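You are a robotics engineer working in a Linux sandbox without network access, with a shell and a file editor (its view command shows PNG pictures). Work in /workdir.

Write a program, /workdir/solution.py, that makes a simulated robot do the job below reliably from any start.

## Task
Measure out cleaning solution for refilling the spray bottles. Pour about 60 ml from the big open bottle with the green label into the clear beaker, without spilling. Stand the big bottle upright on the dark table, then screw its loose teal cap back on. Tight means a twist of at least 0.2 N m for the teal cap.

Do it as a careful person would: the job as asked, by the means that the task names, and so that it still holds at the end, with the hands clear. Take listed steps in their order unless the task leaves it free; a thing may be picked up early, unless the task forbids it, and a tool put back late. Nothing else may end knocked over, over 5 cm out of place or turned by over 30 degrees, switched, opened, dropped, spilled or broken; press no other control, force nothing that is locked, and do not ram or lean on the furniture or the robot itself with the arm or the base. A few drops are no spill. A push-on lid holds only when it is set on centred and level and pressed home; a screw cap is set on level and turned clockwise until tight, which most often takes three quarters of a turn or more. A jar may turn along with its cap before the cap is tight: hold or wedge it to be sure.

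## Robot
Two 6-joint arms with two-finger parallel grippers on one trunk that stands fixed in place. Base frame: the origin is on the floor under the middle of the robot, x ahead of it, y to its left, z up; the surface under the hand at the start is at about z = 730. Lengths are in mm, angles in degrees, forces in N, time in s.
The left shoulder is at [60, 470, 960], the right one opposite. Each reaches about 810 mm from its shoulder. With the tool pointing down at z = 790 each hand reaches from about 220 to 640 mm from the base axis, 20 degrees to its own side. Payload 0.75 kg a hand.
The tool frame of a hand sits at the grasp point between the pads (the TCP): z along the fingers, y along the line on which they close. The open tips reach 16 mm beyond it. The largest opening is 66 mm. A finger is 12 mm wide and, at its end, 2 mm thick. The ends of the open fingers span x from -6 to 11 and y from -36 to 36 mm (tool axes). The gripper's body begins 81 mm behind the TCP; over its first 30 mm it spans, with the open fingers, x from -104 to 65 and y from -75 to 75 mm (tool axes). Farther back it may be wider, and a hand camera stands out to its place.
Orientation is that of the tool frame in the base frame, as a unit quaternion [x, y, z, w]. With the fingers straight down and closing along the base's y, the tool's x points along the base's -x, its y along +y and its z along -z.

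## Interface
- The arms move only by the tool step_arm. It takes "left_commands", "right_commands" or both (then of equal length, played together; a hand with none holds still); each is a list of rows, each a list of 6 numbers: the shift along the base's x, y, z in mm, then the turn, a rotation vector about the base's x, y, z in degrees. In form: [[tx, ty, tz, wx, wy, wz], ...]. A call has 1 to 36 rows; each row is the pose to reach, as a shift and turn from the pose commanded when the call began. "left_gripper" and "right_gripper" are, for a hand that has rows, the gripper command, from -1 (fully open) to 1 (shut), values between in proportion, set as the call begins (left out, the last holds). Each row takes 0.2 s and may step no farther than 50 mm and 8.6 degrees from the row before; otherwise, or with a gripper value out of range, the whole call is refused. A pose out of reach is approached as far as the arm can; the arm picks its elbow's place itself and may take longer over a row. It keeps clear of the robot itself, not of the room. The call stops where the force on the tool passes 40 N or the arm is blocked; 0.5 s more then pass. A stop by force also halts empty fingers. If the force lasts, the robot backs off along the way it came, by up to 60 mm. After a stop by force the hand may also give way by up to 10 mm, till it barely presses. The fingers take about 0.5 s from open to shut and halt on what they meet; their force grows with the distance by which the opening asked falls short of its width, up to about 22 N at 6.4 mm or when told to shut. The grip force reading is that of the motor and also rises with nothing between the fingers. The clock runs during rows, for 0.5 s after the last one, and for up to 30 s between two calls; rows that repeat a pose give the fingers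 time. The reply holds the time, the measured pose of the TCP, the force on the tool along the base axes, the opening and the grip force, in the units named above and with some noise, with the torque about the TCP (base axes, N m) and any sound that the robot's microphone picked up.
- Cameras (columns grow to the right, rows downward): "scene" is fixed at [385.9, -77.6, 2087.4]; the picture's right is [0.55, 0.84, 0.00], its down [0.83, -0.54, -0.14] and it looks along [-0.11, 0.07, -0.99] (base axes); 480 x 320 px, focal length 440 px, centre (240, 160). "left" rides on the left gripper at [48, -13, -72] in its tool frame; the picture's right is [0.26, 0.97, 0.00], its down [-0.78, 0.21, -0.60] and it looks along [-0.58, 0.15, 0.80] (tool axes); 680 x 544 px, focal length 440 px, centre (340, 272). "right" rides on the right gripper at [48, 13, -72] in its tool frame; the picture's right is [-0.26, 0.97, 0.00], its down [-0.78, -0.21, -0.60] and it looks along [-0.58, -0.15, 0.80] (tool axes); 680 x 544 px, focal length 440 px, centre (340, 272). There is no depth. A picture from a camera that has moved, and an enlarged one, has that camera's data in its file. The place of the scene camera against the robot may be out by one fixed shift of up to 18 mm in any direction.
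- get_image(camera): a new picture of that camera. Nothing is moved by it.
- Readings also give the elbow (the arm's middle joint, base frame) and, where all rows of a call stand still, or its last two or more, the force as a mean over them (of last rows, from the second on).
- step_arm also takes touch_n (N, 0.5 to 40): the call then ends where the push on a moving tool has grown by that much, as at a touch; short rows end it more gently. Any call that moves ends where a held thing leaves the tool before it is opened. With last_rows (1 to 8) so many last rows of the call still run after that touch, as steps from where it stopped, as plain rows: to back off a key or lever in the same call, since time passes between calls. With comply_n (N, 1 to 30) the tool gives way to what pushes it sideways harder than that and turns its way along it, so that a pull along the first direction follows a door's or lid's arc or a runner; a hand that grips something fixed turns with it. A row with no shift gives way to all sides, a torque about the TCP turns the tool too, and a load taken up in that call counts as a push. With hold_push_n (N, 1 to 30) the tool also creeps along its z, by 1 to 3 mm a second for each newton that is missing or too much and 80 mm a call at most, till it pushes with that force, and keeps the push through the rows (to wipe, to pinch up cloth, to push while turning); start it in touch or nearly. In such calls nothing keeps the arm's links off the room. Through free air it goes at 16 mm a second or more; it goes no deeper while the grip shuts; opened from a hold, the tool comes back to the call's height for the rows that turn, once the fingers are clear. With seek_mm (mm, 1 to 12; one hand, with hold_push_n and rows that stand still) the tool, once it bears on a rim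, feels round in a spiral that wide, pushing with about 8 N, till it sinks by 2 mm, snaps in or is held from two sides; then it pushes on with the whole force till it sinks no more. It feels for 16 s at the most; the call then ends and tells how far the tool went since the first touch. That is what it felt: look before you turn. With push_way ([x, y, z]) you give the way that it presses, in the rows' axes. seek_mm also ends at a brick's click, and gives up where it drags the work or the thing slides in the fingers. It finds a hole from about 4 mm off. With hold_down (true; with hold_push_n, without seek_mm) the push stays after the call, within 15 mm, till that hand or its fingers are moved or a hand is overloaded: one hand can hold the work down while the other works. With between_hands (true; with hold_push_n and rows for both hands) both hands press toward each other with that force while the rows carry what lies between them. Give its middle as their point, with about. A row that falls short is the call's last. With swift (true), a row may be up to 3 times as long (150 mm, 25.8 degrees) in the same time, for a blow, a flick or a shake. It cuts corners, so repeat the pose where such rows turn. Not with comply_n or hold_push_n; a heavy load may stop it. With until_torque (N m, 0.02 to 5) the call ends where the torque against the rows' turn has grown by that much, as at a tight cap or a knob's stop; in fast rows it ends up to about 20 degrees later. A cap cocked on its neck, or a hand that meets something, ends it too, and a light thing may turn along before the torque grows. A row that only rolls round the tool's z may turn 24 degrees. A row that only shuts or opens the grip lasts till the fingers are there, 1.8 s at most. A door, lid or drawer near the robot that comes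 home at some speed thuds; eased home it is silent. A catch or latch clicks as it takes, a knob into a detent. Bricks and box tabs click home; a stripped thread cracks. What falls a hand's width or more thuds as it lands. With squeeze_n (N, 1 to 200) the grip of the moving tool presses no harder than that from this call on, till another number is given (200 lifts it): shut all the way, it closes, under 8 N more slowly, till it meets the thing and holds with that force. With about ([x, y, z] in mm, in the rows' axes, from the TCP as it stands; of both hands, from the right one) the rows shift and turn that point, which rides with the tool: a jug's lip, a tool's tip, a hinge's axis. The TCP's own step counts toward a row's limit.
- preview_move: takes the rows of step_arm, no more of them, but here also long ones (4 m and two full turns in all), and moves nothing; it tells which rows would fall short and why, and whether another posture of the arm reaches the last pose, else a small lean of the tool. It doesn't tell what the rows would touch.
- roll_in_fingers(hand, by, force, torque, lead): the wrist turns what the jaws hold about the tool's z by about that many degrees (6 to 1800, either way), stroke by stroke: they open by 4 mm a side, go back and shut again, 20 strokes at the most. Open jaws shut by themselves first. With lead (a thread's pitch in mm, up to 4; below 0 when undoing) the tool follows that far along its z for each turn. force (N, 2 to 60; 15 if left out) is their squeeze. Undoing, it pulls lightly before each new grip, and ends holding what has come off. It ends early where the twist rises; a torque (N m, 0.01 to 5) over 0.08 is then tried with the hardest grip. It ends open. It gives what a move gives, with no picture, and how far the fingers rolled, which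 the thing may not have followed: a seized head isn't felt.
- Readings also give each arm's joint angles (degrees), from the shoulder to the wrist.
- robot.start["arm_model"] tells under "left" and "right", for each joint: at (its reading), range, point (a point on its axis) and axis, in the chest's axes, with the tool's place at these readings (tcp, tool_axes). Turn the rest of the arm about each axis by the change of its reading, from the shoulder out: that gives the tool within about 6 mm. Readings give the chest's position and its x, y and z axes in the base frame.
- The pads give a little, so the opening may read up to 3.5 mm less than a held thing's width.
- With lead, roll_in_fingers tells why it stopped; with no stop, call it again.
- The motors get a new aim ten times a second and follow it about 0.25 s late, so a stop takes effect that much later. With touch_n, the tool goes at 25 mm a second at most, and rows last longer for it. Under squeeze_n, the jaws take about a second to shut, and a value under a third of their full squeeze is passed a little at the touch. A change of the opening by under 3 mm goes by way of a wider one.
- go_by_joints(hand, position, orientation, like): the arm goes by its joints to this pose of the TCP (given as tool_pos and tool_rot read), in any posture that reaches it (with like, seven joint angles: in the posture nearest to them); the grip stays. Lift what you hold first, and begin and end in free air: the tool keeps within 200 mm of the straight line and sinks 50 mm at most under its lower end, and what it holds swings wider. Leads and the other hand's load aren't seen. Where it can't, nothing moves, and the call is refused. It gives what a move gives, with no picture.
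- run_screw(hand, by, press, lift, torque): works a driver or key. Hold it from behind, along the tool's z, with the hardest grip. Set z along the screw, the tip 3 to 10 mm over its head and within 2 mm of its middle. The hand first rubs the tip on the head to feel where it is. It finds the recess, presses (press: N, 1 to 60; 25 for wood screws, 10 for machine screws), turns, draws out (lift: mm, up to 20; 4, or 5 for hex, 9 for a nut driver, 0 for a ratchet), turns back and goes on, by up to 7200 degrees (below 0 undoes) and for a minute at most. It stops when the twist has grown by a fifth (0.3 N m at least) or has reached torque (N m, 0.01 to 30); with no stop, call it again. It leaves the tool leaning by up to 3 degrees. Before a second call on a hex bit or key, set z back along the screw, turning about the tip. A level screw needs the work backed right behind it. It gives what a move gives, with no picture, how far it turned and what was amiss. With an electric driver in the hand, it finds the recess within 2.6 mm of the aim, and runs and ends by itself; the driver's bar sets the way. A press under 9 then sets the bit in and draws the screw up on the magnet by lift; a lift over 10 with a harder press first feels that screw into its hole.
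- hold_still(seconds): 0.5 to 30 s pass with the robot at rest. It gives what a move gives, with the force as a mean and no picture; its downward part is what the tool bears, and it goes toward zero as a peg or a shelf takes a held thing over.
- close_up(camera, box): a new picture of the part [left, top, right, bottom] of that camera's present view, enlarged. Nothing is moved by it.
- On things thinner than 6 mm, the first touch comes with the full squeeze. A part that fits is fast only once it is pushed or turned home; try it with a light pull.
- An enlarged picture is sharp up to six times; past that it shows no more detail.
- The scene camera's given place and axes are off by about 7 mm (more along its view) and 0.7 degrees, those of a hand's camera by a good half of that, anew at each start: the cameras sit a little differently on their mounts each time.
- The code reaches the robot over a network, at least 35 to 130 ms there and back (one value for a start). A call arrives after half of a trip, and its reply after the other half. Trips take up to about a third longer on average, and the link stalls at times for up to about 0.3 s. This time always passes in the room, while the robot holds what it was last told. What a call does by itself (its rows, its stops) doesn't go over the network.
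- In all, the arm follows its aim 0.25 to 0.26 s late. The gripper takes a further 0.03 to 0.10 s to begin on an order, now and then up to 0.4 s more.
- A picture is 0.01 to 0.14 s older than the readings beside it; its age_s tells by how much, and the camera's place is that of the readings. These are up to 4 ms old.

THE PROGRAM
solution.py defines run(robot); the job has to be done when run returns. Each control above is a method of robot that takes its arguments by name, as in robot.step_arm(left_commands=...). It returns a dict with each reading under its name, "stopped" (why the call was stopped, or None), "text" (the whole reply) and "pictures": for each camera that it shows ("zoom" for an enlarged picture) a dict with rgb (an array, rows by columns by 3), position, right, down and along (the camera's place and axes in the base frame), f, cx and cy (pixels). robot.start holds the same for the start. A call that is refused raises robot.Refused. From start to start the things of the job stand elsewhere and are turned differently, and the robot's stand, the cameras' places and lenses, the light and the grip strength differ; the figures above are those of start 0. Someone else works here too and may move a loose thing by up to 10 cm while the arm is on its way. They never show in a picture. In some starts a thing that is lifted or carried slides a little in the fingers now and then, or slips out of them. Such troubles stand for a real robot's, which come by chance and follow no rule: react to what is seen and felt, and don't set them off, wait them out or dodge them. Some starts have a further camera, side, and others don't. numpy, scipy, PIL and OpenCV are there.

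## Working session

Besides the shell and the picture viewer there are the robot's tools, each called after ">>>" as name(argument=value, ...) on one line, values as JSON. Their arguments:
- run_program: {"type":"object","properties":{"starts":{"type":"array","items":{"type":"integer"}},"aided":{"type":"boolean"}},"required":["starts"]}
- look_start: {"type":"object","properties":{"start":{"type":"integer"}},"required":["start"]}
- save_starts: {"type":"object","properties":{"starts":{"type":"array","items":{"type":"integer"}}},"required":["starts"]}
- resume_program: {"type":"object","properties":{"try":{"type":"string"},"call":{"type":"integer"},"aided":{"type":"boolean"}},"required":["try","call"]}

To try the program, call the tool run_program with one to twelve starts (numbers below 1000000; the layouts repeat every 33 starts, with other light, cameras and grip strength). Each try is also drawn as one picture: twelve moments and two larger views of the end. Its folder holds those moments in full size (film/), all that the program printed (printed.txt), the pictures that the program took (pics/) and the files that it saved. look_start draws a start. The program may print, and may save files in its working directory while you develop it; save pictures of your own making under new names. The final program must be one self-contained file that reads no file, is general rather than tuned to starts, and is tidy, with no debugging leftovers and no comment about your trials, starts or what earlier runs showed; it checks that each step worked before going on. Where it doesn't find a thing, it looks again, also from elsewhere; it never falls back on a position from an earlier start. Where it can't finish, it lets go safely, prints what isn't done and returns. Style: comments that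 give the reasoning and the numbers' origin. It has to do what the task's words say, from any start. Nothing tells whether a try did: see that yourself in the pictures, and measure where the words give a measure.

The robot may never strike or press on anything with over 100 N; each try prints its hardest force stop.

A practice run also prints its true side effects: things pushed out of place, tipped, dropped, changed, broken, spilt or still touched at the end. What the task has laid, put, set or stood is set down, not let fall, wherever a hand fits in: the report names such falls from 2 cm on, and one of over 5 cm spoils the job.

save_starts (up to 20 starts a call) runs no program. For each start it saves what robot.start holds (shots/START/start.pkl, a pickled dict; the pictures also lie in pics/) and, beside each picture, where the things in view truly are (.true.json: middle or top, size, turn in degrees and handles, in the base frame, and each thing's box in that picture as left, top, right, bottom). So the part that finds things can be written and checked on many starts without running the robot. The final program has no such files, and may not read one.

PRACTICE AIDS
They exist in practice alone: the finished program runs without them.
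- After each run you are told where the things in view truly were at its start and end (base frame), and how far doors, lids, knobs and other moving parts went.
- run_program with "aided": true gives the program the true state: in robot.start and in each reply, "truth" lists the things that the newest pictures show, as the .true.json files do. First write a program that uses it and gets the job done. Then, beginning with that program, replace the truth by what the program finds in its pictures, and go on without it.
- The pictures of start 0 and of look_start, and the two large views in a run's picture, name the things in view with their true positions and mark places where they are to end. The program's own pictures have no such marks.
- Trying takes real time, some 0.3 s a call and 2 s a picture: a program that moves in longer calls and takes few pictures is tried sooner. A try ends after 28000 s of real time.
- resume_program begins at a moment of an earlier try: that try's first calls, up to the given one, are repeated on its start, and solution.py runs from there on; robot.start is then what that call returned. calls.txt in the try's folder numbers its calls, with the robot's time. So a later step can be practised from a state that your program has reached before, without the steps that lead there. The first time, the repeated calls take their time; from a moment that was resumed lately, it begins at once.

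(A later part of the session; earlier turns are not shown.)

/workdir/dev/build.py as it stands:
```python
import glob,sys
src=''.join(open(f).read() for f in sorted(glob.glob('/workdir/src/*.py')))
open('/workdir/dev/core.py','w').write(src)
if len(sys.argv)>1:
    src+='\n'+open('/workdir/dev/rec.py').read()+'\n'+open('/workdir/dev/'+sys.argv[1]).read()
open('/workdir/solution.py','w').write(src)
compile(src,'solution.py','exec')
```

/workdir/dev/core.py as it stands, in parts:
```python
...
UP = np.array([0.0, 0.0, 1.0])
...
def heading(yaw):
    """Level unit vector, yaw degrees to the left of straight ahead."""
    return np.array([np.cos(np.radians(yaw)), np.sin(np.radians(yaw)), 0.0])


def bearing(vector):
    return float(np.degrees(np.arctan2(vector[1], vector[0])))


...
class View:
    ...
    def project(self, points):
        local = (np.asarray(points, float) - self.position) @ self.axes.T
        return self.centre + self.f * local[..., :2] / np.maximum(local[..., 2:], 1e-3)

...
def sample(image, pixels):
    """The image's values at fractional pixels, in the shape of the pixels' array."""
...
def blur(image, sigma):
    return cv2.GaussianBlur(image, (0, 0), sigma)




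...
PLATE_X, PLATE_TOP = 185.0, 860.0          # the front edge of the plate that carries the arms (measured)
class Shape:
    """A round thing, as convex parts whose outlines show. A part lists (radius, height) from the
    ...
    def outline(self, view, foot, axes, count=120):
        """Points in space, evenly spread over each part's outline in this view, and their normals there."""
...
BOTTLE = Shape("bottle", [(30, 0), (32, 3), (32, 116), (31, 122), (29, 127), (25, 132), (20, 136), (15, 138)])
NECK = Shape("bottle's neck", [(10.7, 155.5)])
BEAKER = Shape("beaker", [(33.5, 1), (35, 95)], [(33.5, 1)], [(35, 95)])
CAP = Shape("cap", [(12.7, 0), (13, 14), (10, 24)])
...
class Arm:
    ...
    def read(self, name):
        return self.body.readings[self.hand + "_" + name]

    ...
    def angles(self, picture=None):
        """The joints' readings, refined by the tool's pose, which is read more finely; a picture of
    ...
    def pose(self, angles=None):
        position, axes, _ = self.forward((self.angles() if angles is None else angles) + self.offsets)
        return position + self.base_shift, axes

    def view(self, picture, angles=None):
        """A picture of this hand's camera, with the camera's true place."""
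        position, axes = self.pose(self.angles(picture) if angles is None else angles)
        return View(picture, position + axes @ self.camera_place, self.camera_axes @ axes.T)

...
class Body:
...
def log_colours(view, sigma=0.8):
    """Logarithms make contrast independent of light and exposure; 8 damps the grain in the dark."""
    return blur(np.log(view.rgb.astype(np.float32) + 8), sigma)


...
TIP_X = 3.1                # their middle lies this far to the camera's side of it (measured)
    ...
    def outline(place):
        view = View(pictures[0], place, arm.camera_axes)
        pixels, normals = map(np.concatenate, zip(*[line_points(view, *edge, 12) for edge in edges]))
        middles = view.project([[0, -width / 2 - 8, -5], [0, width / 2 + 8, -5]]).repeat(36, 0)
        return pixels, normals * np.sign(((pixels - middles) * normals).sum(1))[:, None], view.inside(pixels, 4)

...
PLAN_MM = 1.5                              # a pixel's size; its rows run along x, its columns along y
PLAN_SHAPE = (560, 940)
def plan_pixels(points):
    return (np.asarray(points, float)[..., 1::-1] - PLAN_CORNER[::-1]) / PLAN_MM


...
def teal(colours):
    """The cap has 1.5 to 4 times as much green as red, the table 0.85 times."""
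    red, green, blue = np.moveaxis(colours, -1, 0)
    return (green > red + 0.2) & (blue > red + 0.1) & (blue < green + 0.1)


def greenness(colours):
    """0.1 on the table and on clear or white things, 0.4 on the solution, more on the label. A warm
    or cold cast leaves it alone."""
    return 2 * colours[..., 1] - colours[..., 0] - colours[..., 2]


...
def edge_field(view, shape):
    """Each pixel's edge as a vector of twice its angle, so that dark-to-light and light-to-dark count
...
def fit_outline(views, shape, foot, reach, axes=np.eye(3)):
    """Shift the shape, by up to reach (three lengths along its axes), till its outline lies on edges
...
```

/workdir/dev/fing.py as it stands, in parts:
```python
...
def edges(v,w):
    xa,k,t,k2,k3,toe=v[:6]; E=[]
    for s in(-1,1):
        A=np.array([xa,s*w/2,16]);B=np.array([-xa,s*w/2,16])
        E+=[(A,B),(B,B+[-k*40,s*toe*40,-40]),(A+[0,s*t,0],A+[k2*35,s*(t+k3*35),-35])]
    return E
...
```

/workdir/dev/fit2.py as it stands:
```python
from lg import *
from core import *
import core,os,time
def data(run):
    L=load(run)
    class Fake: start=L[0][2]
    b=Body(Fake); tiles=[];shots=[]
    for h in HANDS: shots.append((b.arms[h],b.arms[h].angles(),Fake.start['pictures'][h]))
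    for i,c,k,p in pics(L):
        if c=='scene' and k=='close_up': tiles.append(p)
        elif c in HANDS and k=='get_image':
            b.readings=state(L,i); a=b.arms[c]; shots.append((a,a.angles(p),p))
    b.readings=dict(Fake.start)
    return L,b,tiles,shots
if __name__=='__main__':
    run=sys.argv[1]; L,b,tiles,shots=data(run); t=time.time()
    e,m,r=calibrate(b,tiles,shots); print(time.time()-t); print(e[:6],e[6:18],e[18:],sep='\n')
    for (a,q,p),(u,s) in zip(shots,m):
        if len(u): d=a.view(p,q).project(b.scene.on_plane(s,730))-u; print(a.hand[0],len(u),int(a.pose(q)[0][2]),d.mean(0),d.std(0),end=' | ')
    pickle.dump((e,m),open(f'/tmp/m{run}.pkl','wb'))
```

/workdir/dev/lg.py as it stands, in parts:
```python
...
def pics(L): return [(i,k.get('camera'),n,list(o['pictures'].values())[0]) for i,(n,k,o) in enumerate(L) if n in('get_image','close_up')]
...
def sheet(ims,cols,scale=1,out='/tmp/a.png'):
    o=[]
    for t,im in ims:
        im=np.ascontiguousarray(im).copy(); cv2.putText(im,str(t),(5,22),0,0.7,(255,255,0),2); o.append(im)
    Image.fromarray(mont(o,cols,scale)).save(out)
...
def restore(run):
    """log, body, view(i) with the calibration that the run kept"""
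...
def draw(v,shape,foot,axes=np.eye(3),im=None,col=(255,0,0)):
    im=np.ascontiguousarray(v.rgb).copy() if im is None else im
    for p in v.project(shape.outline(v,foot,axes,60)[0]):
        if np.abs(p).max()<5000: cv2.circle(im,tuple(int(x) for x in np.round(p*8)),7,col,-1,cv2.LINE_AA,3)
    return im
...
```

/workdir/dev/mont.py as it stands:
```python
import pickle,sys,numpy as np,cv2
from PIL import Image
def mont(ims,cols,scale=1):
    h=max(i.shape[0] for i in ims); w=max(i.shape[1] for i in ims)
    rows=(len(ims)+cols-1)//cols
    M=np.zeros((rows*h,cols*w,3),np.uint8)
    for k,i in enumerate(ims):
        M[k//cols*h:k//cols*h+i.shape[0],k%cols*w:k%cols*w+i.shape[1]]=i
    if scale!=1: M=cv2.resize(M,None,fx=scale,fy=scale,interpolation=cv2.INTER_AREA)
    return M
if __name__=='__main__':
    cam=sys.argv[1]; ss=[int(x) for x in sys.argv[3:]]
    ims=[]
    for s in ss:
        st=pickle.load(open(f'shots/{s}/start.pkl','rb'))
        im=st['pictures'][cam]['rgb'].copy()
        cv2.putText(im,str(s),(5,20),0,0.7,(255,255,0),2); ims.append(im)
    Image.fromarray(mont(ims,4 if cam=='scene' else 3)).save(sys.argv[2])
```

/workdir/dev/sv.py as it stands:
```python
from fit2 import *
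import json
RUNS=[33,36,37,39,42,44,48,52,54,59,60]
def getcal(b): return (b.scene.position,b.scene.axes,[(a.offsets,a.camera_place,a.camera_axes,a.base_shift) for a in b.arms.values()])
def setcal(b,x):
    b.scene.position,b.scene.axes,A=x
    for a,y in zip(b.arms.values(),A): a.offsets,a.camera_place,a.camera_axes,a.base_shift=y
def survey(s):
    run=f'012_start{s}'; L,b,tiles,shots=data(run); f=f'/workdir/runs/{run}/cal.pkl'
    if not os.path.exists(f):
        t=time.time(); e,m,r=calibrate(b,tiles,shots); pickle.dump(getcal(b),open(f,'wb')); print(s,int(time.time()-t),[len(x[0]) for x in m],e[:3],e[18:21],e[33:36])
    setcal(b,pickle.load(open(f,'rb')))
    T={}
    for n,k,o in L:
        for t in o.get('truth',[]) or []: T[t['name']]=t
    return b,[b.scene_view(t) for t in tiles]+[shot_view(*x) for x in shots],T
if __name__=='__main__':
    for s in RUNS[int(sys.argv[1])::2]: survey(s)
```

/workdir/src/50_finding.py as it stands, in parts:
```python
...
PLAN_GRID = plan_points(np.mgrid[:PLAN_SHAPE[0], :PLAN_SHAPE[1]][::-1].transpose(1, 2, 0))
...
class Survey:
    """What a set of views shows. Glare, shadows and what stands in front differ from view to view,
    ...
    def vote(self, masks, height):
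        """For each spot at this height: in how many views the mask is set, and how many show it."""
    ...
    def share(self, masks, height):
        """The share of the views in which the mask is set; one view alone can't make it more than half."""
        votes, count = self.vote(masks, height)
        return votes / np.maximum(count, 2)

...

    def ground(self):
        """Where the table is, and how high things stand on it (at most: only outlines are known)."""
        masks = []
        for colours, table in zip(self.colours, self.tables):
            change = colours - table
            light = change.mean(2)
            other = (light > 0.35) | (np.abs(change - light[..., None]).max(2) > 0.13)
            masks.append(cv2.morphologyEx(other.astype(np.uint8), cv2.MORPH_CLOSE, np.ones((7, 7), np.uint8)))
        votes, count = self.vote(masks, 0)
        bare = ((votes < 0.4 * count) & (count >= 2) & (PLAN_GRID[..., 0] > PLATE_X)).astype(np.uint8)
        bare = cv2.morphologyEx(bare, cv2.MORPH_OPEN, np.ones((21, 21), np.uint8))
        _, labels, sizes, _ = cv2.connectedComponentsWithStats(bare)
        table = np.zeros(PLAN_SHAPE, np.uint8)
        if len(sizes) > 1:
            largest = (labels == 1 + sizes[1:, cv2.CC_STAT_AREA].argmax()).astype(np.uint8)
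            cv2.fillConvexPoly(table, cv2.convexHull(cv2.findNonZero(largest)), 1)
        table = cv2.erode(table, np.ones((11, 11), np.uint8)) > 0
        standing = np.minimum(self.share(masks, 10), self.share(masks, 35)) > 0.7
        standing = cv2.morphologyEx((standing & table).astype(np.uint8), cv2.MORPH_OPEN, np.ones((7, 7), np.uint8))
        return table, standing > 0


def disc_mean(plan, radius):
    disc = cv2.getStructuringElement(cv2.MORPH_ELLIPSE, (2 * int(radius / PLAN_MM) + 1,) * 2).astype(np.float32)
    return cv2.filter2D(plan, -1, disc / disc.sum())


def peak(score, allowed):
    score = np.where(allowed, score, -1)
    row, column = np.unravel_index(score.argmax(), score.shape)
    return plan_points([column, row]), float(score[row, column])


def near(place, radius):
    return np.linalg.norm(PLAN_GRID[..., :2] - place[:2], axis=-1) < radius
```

View /tmp/a.png

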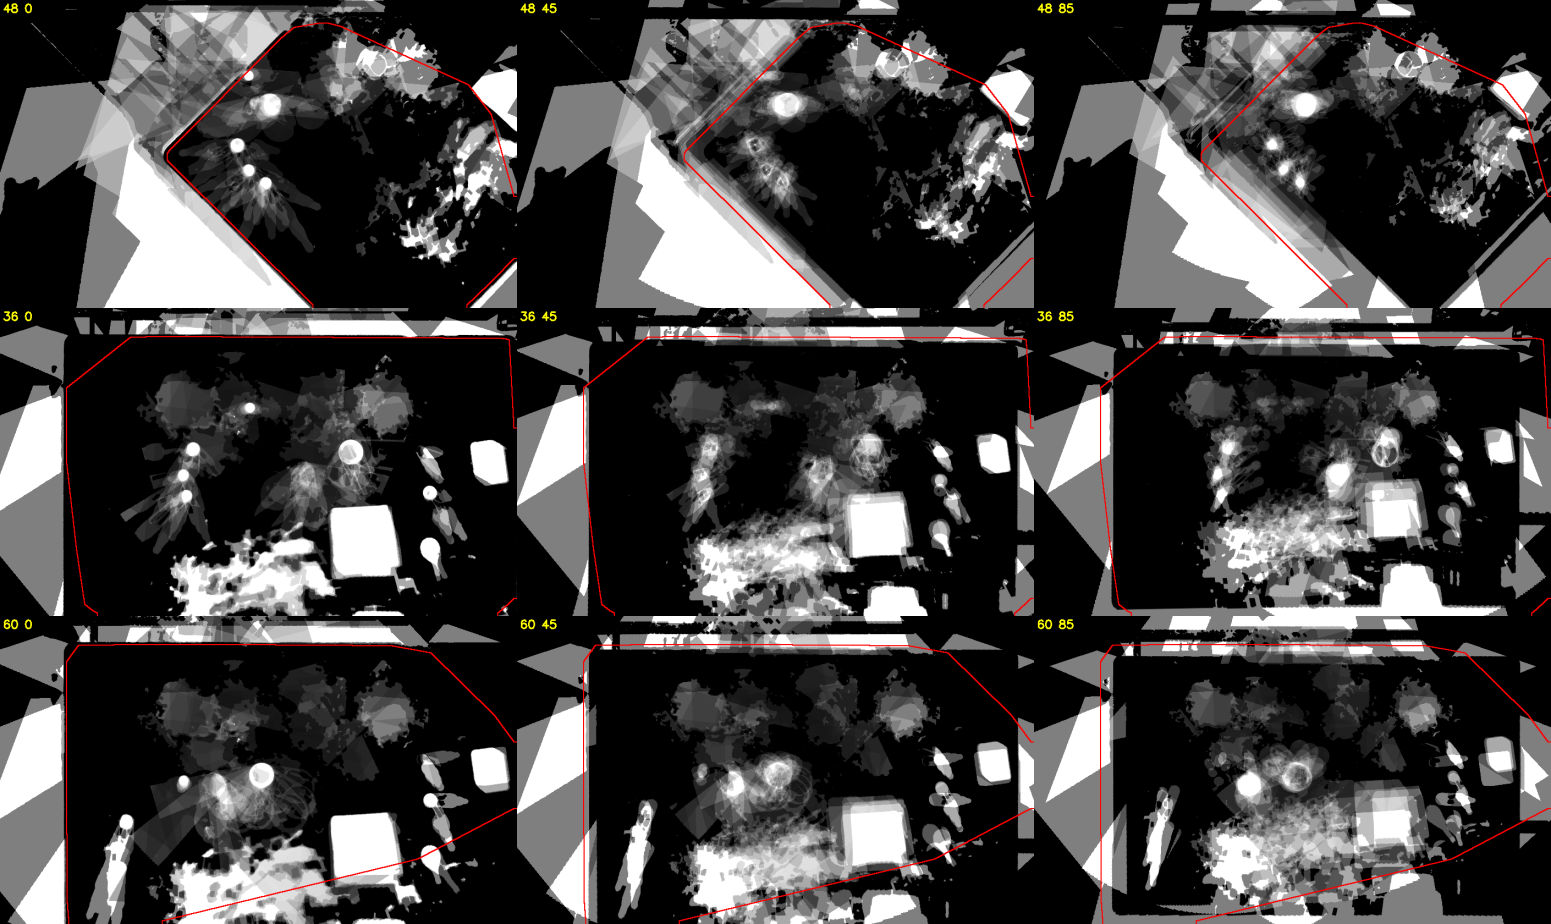

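```bash
cd /workdir && python3 - <<'EOF'
s=open('src/50_finding.py').read()
a=s.index("    def ground(self):"); e=s.index("def disc_mean")
s=s[:a]+'''    def ground(self):
        """Plans of the table, of what lies or stands on it, and of what stands tall."""
        others, things = [], []
        for colours, table in zip(self.colours, self.tables):
            change = colours - table
            light = change.mean(2)
            others.append((light > 0.3) | (np.abs(change - light[..., None]).max(2) > 0.13))
            # Glare is light too, but has no sharp edges.
            sharp = np.hypot(cv2.Sobel(colours, -1, 1, 0), cv2.Sobel(colours, -1, 0, 1)).max(2) > 0.5
            things.append(cv2.morphologyEx((others[-1] & widen(sharp, 4)).view(np.uint8), cv2.MORPH_CLOSE, disc(5)))
        votes, count = self.vote(others, 0)
        bare = ((votes < 0.4 * count) & (count >= 2) & (PLAN_GRID[..., 0] > PLATE_X)).view(np.uint8)
        _, labels, sizes, _ = cv2.connectedComponentsWithStats(cv2.morphologyEx(bare, cv2.MORPH_OPEN, disc(10)))
        table = np.zeros(PLAN_SHAPE, np.uint8)
        if len(sizes) > 1:
            largest = (labels == 1 + sizes[1:, cv2.CC_STAT_AREA].argmax()).view(np.uint8)
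            cv2.fillConvexPoly(table, cv2.convexHull(cv2.findNonZero(largest)), 1)
        table = ~widen(table == 0, 5)
        # A clear bottle shows little of its wall, but its foot and, straight over that, its head.
        feet, heads = (disc_mean(self.share(things, height), 6) > 0.68 for height in (2, 88))
        tall = widen(heads & widen(feet & table, 3), 8)
        return table, tall | (disc_mean(votes / np.maximum(count, 2), 6) > 0.6), tall


def disc(radius):
    return cv2.getStructuringElement(cv2.MORPH_ELLIPSE, (2 * int(radius) + 1,) * 2)


def widen(mask, pixels):
    return cv2.dilate(mask.view(np.uint8), disc(pixels)) > 0


def disc_mean(plan, radius):
    kernel = disc(radius / PLAN_MM).astype(np.float32)
    return cv2.filter2D(plan, -1, kernel / kernel.sum())


'''+s[s.index("def peak("):]
open('src/50_finding.py','w').write(s)
EOF
python3 dev/build.py; cat > dev/t.py <<'EOF'
from sv import *
from multiprocessing import Pool
def one(s):
    b,V,T=survey(s); S=Survey(V); t,c,tall=S.ground()
    im=np.zeros(PLAN_SHAPE+(3,),np.uint8); im[t]=(60,40,20); im[c&t]=(110,110,110); im[tall]=(255,255,255)
    for n,x in T.items():
        if ('bottle' in n or 'beaker' in n or n=='teal cap') and 'flip' not in n: cv2.circle(im,tuple(np.int32(plan_pixels(x['centre']))),int(x['size'][0]/3),(255,0,0),2)
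    return s,im[:480]
cv2.setNumThreads(1)
with Pool(2) as p: ims=p.map(one,RUNS)
sheet(ims,3,0.6)
EOF
OMP_NUM_THREADS=1 OPENBLAS_NUM_THREADS=1 python3 dev/t.py
```

```text
(no output)
```

View /tmp/a.png

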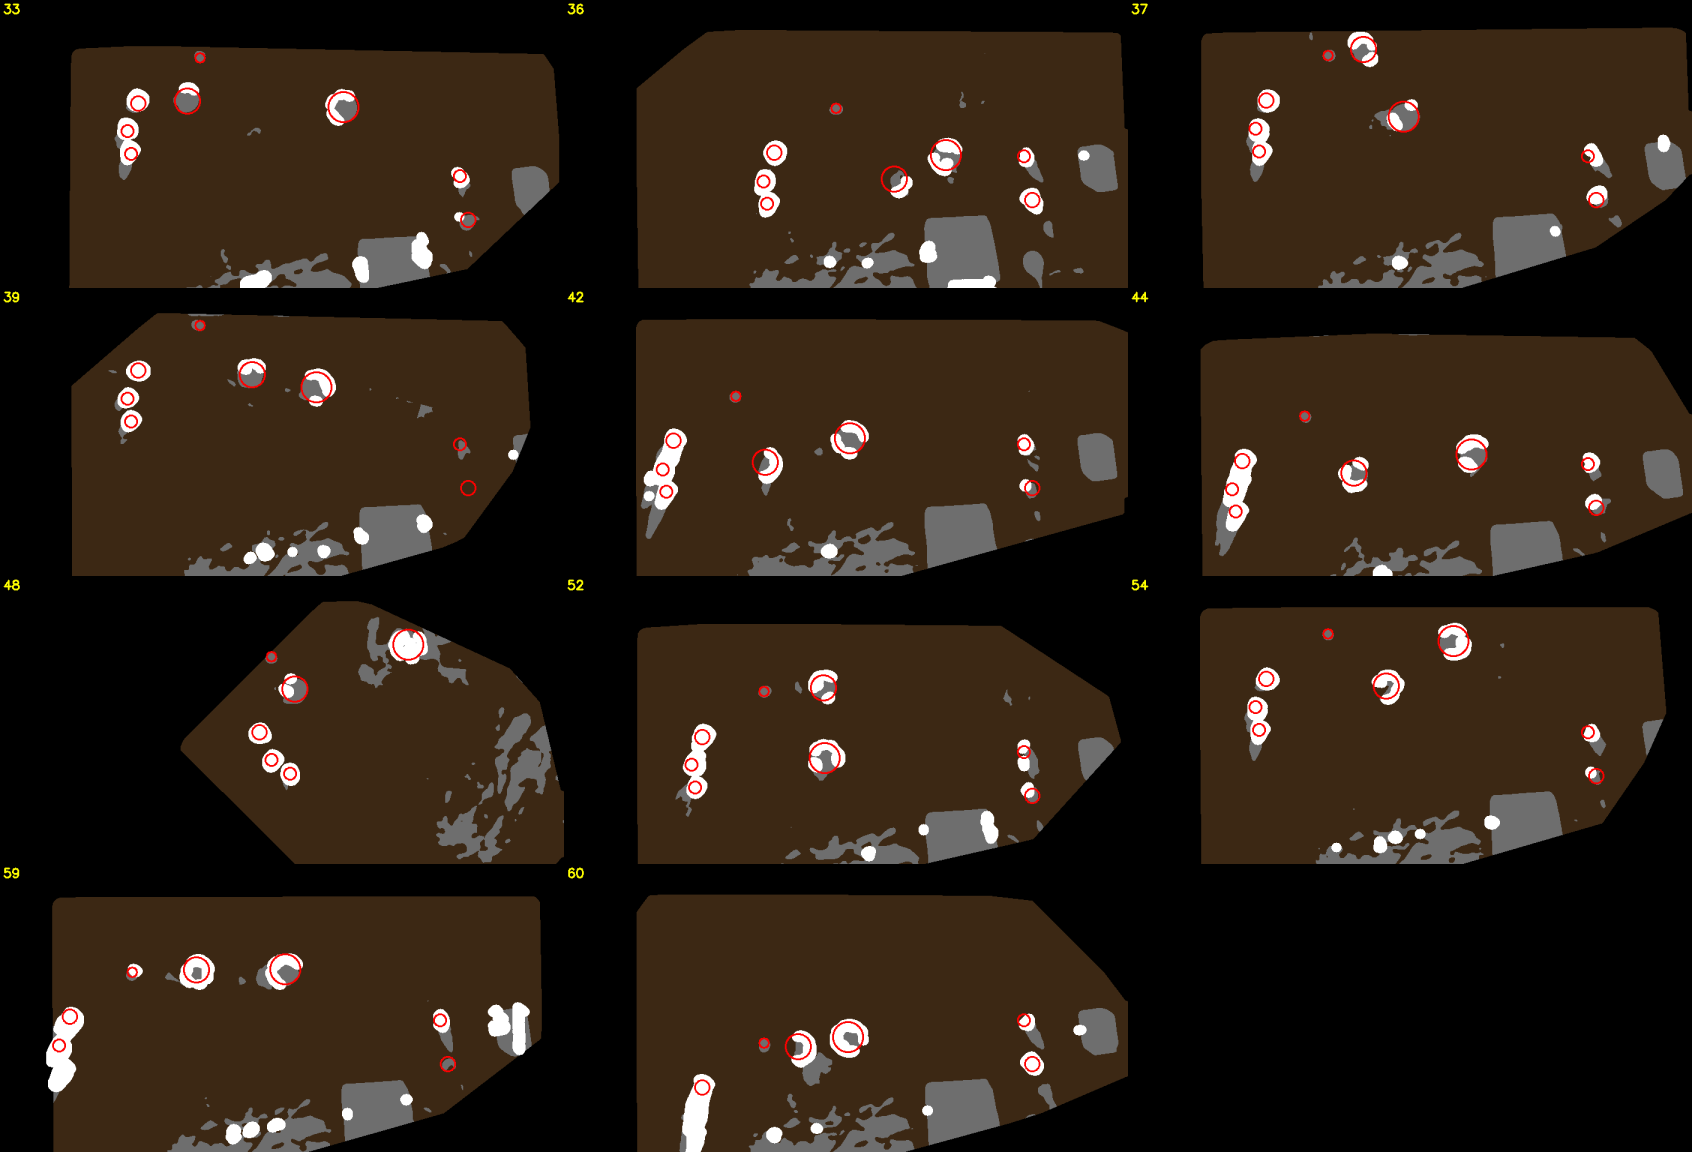

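```bash
cd /workdir
cat > dev/t.py <<'EOF'
from lg import *
from core import *
L,b,view=restore('009_start22')
Z=[i for i,c,n,p in pics(L) if n=='close_up' and c=='right']; print(Z)
K=np.array([531.,72,730]); ims=[]
for i in Z[3:15]:
    v=view(i); p,s=fit_outline([v],BEAKER,K,(8,8,6)); print(i,b.readings['time_s'],p,round(s,2),b.arms['left'].angles()[6].round(1))
    ims.append((i,draw(v,BEAKER,p)[:,140:540]))
sheet(ims,6,0.75)
EOF
python3 dev/t.py
```

```text
[20, 25, 28, 31, 34, 37, 40, 43, 46, 51, 54, 57, 60, 64, 67, 89]
31 40.1 [532.78  72.44 731.48] 0.75 -64.1
34 41.9 [532.78  72.44 731.48] 0.74 -66.6
37 43.7 [532.93  72.59 731.48] 0.74 -68.4
40 45.4 [532.78  72.44 731.48] 0.72 -70.1
43 47.2 [532.78  72.3  731.48] 0.66 -72.3
46 49.1 [532.78  72.15 731.63] 0.65 -74.6
51 52.4 [532.78  72.15 731.63] 0.68 -74.7
54 55.3 [532.93  72.3  731.48] 0.67 -74.7
57 58.3 [532.78  72.74 731.48] 0.66 -74.7
60 61.3 [532.78  72.59 731.48] 0.65 -74.7
64 63.7 [532.78  72.59 731.33] 0.67 -58.3
67 67.9 [532.78  72.74 731.33] 0.67 -1.5
```

View /tmp/a.png

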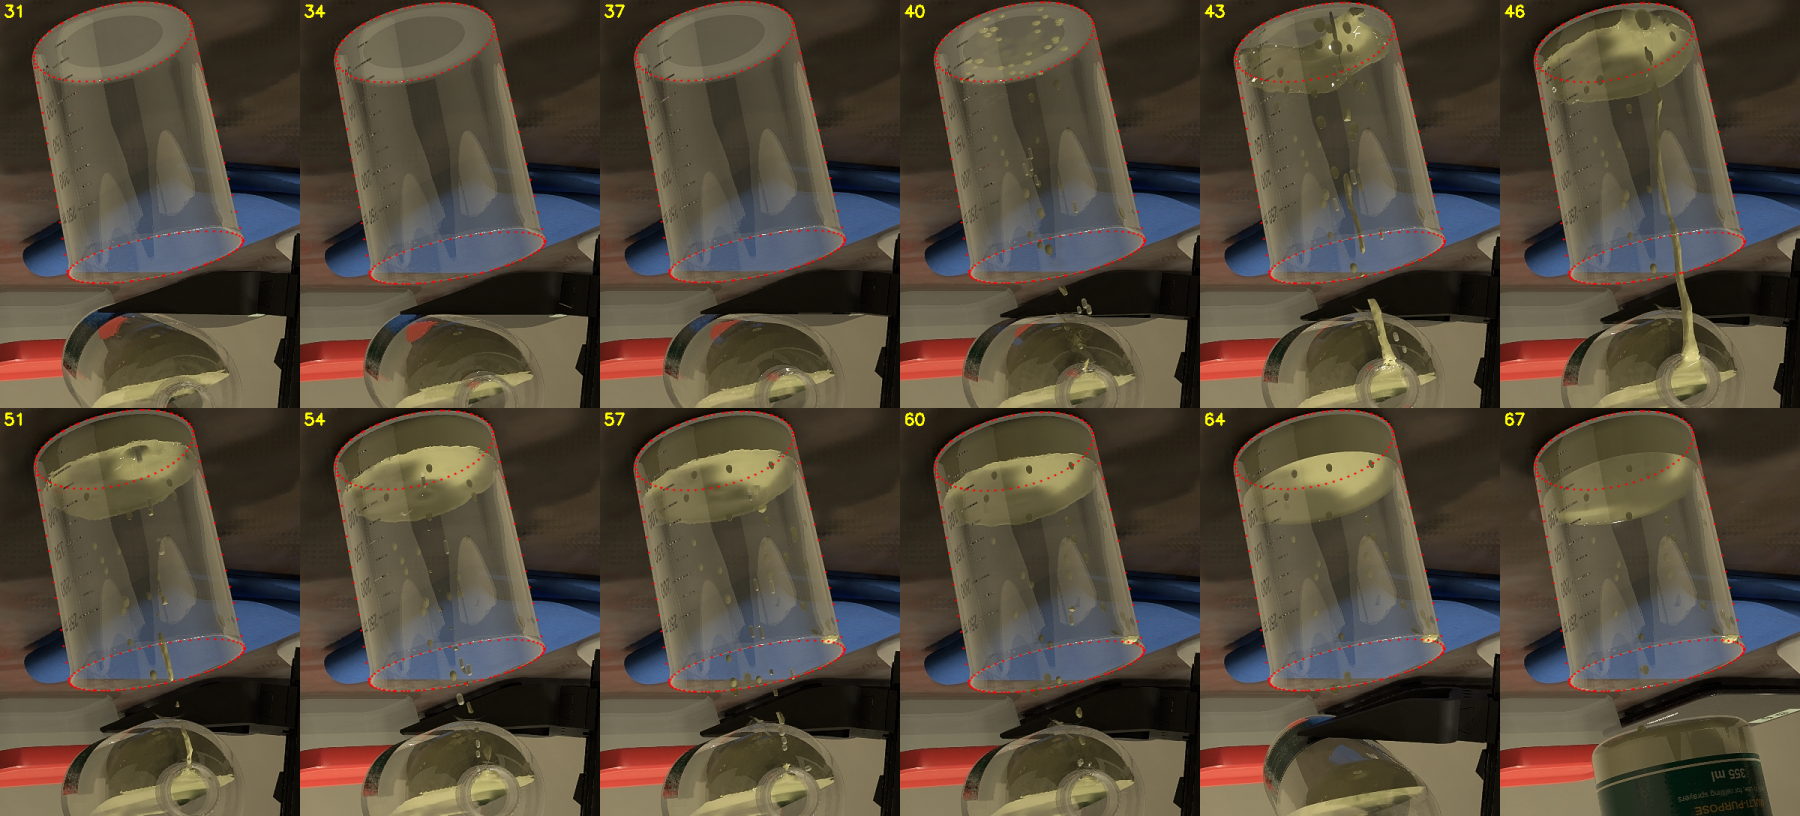

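```bash
cd /workdir && cat > dev/t.py <<'EOF'
from lg import *
from core import *
L,b,view=restore('009_start22')
Z=[i for i,c,n,p in pics(L) if n=='close_up' and c=='right']
K=np.array([532.8,72.4,731.5]); H=np.arange(-6,45,0.25)
def prof(v,K,side=1):
    a=bearing(K-v.position)+np.linspace(-50,50,41)+(0 if side>0 else 180)
    pts=K+32.9*np.array([heading(x) for x in a])+H[:,None,None]*UP
    c=log_colours(v,1.5); return np.median(sample(greenness(c),v.project(pts)),1),np.median(sample(c.mean(2),v.project(pts)),1)
import matplotlib; matplotlib.use('Agg')
EOF
python3 -c "import matplotlib" 2>&1 | tail -1
sed -i '$d' dev/t.py; cat >> dev/t.py <<'EOF'
g0=prof(view(Z[3]),K)[0]
print(H[::8])
for i in Z[4:15]:
    v=view(i); g=prof(v,K)[0]-g0; n=prof(v,K,-1)[1]
    top=np.median(g[(H>-4)&(H<1)]); best=np.cumsum(g-max(top,0.15)/2).argmax()
    print(i,b.readings['time_s'],'far',H[best],'near',H[20:][np.gradient(n)[20:].argmax()],np.int32(g[::8]*100))
# bottle level
T=[(i,c) for i,c,n,p in pics(L) if c=='left']; print(T)
for i in [x for x,c in T if x<11 or x>72]:
    v=view(i); p,A=b.arms['left'].pose()
    f0=np.array([360,-26,730.]) if i<20 else np.array([400,-60,730.])
    f,s=fit_outline([v],BOTTLE,f0,(10,10,0)); f,s=fit_outline([v],BOTTLE,f,(3,3,6))
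    a=bearing(v.position-f)+np.linspace(-50,50,41); HH=np.arange(66,110,0.2)
    pts=f+31.2*np.array([heading(x) for x in a])+HH[:,None,None]*UP
    g=np.median(sample(greenness(log_colours(v)),v.project(pts)),1); d=np.gradient(g); print(i,f,round(s,2),HH[d.argmin()],HH[15:][d[15:].argmin()])
EOF
python3 dev/t.py
```

```text
ModuleNotFoundError: No module named 'matplotlib'
[-6. -4. -2.  0.  2.  4.  6.  8. 10. 12. 14. 16. 18. 20. 22. 24. 26. 28. 30. 32. 34. 36. 38. 40. 42. 44.]
34 41.9 far -6.0 near 0.5 [0 0 0 0 0 0 0 0 0 0 0 0 0 0 0 0 0 0 0 0 0 0 0 0 0 0]
37 43.7 far -6.0 near 0.5 [0 0 0 0 0 0 0 0 0 0 0 0 0 0 0 0 0 0 0 0 0 0 0 0 0 0]
40 45.4 far -6.0 near 0.5 [5 4 2 2 2 1 1 1 1 1 0 1 0 0 0 0 0 0 0 1 1 1 0 1 1 1]
43 47.2 far 6.5 near 0.5 [16 17 16 16 16 12 11  3  2  2  2  2  1  0  1  0  0  1  0  1  1  0  0  0  0  1]
46 49.1 far 11.25 near 0.5 [19 17 17 18 17 17 17 17 16  5  2  1  1  0  0  1  1  1  0  1  1  1  0  0  0  1]
51 52.4 far 15.0 near 0.5 [21 21 20 18 17 17 17 16 15 15 14  7  1  0  0  0  0  0  0  0  1  0  0  1  0  0]
54 55.3 far 16.75 near 0.5 [21 20 18 17 17 17 17 16 15 16 17 13  2  0  0  0  0  0  0  0  0  0  0  0  0  0]
57 58.3 far 17.25 near 0.5 [20 20 19 20 19 16 18 18 15 13 16 13  5  0  0  0  0  0  0  0  0  0  0  0  0  0]
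60 61.3 far 17.75 near 0.5 [20 20 20 21 19 16 16 15 15 15 16 17  9  0  0  0  0  0  0  0  1  1  0  0  0  1]
64 63.7 far 17.75 near 0.5 [20 20 20 21 20 19 17 16 16 16 16 16 10  0  0  1  0  0  0  0  1  0  0  0  0  1]
67 67.9 far 18.0 near 0.5 [16 15 15 16 16 15 16 15 14 15 16 16  9  0  0  0  0  0  0  0  0  0  0  0  0  0]
[(5, 'left'), (7, 'left'), (10, 'left'), (12, 'left'), (14, 'left'), (21, 'left'), (47, 'left'), (73, 'left'), (75, 'left'), (77, 'left'), (79, 'left'), (81, 'left'), (83, 'left'), (85, 'left'), (87, 'left')]
5 [361.04 -24.67 732.78] 0.69 66.0 91.80000000000037
7 [360.93 -24.74 731.33] 0.56 68.00000000000003 93.60000000000039
10 [361.67 -27.48 730.67] 0.73 66.0 69.00000000000004
73 [398.81 -56.96 729.78] 0.58 71.60000000000008 71.60000000000008
75 [398.26 -57.89 728.89] 0.58 75.20000000000013 75.20000000000013
77 [399.89 -57.19 729.11] 0.51 72.40000000000009 72.40000000000009
79 [400.63 -58.15 730.  ] 0.58 70.60000000000007 70.60000000000007
81 [400.81 -59.44 729.22] 0.53 68.40000000000003 71.40000000000008
83 [401.67 -59.63 732.11] 0.58 68.40000000000003 76.80000000000015
85 [402.3  -59.52 730.44] 0.72 67.20000000000002 70.00000000000006
87 [398.22 -56.7  732.56] 0.65 67.00000000000001 75.40000000000013
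```

```bash
cd /workdir
cat > dev/t.py <<'EOF'
from lg import *
from core import *
from scipy.optimize import minimize
L,b,view=restore('015_start22')
def nm(f,x,step,n=3):
    for it in range(n):
        r=minimize(f,x,method='Nelder-Mead',options=dict(initial_simplex=np.vstack([x,x+np.eye(len(x))*step]),maxfev=900)); x=r.x
    print(x,r.fun); return x
def al(v,f,p,n): e=sample(f,v.project(p)); return np.mean((e[:,0]*(n[:,0]**2-n[:,1]**2)+e[:,1]*2*n[:,0]*n[:,1])*~sample(v.hidden.view(np.uint8),v.project(p)).astype(bool))
C=np.array([394.4,-198,730]); I=(7,11,27,34); V=[view(i) for i in I]
P=[fit_outline([v],CAP,C,(6,6,6) if i<20 else (4,4,0)) for i,v in zip(I,V)]; print(P); P=[p for p,s in P]
F=[blur(edge_field(v,CAP),2.0 if i<20 else 1) for i,v in zip(I,V)]
mk=lambda x: Shape('c',[(x[0],0),(13,x[1]),(x[2],x[3]),(x[4],x[5])])
x=nm(lambda x:-np.mean([al(v,f,*mk(x).outline(v,p+x[6+3*k:9+3*k],np.eye(3),200)) for k,(v,f,p) in enumerate(zip(V,F,P))]),np.r_[12.9,14,10.2,23,8.5,24.5,np.zeros(12)],0.4,5)
ims=[(i,cv2.resize(draw(v,mk(x),p+x[6+3*k:9+3*k]),(450,360))) for k,(i,v,p) in enumerate(zip(I,V,P)) if i<20]
# neck
I=(80,93,106); V=[view(i) for i in I]
for v in V: v.hidden|=widen(teal(log_colours(v)),6)
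mk=lambda x: Shape('n',[(x[0],x[1]),(x[2],x[3]),(10.7,155.5)])
x=np.r_[11.8,142,11.6,152,np.zeros(6)]
P=[fit_outline([v],BOTTLE,np.array([361,-27,730.]),(5,5,0)) for v in V]; print(P)
F=[blur(edge_field(v,NECK),1.5) for v in V]
P=[fit_outline([v],mk(x),p,(3,3,0)) for v,(p,s) in zip(V,P)]; print(P); P=[p for p,s in P]
x=nm(lambda x:-np.mean([al(v,f,*mk(x).outline(v,p+np.r_[x[4+2*k:6+2*k],0],np.eye(3),200)) for k,(v,f,p) in enumerate(zip(V,F,P))]),x,0.3)
ims+=[(i,cv2.resize(draw(v,BOTTLE,p,im=draw(v,mk(x),p+np.r_[x[4+2*k:6+2*k],0]),col=(0,0,255)),(450,360))) for k,(i,v,p) in enumerate(zip(I,V,P))]
sheet(ims,3,1.2)
EOF
python3 dev/t.py
```

```text
[(array([ 394.29, -196.89,  729.78]), np.float64(0.4673860789266192)), (array([ 394.29, -197.89,  729.11]), np.float64(0.4921340072499926)), (array([ 394.4 , -197.78,  730.  ]), np.float64(0.5958689726871617)), (array([ 394.84, -197.78,  730.  ]), np.float64(0.5760088008534929))]
[12.79 13.38 10.06 23.94  9.34 25.24  0.33 -0.11 -0.24 -0.04 -0.11  0.16  0.23 -0.14 -0.21 -0.05  0.02 -0.1 ] -0.51368550804564
[(array([361.56, -25.24, 730.  ]), np.float64(0.27831891640673956)), (array([361.19, -28.02, 730.  ]), np.float64(0.2423684599702258)), (array([360.54, -26.91, 730.  ]), np.float64(0.4092879565701131))]
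[(array([362.06, -26.57, 730.  ]), np.float64(0.6178384095682746)), (array([361.52, -26.85, 730.  ]), np.float64(0.7209150264494714)), (array([362.04, -26.57, 730.  ]), np.float64(0.6126426123545717))]
[ 11.93 142.42  11.18 152.23   0.02   0.15   0.21  -0.14  -0.08  -0.1 ] -0.6321106551182764
```

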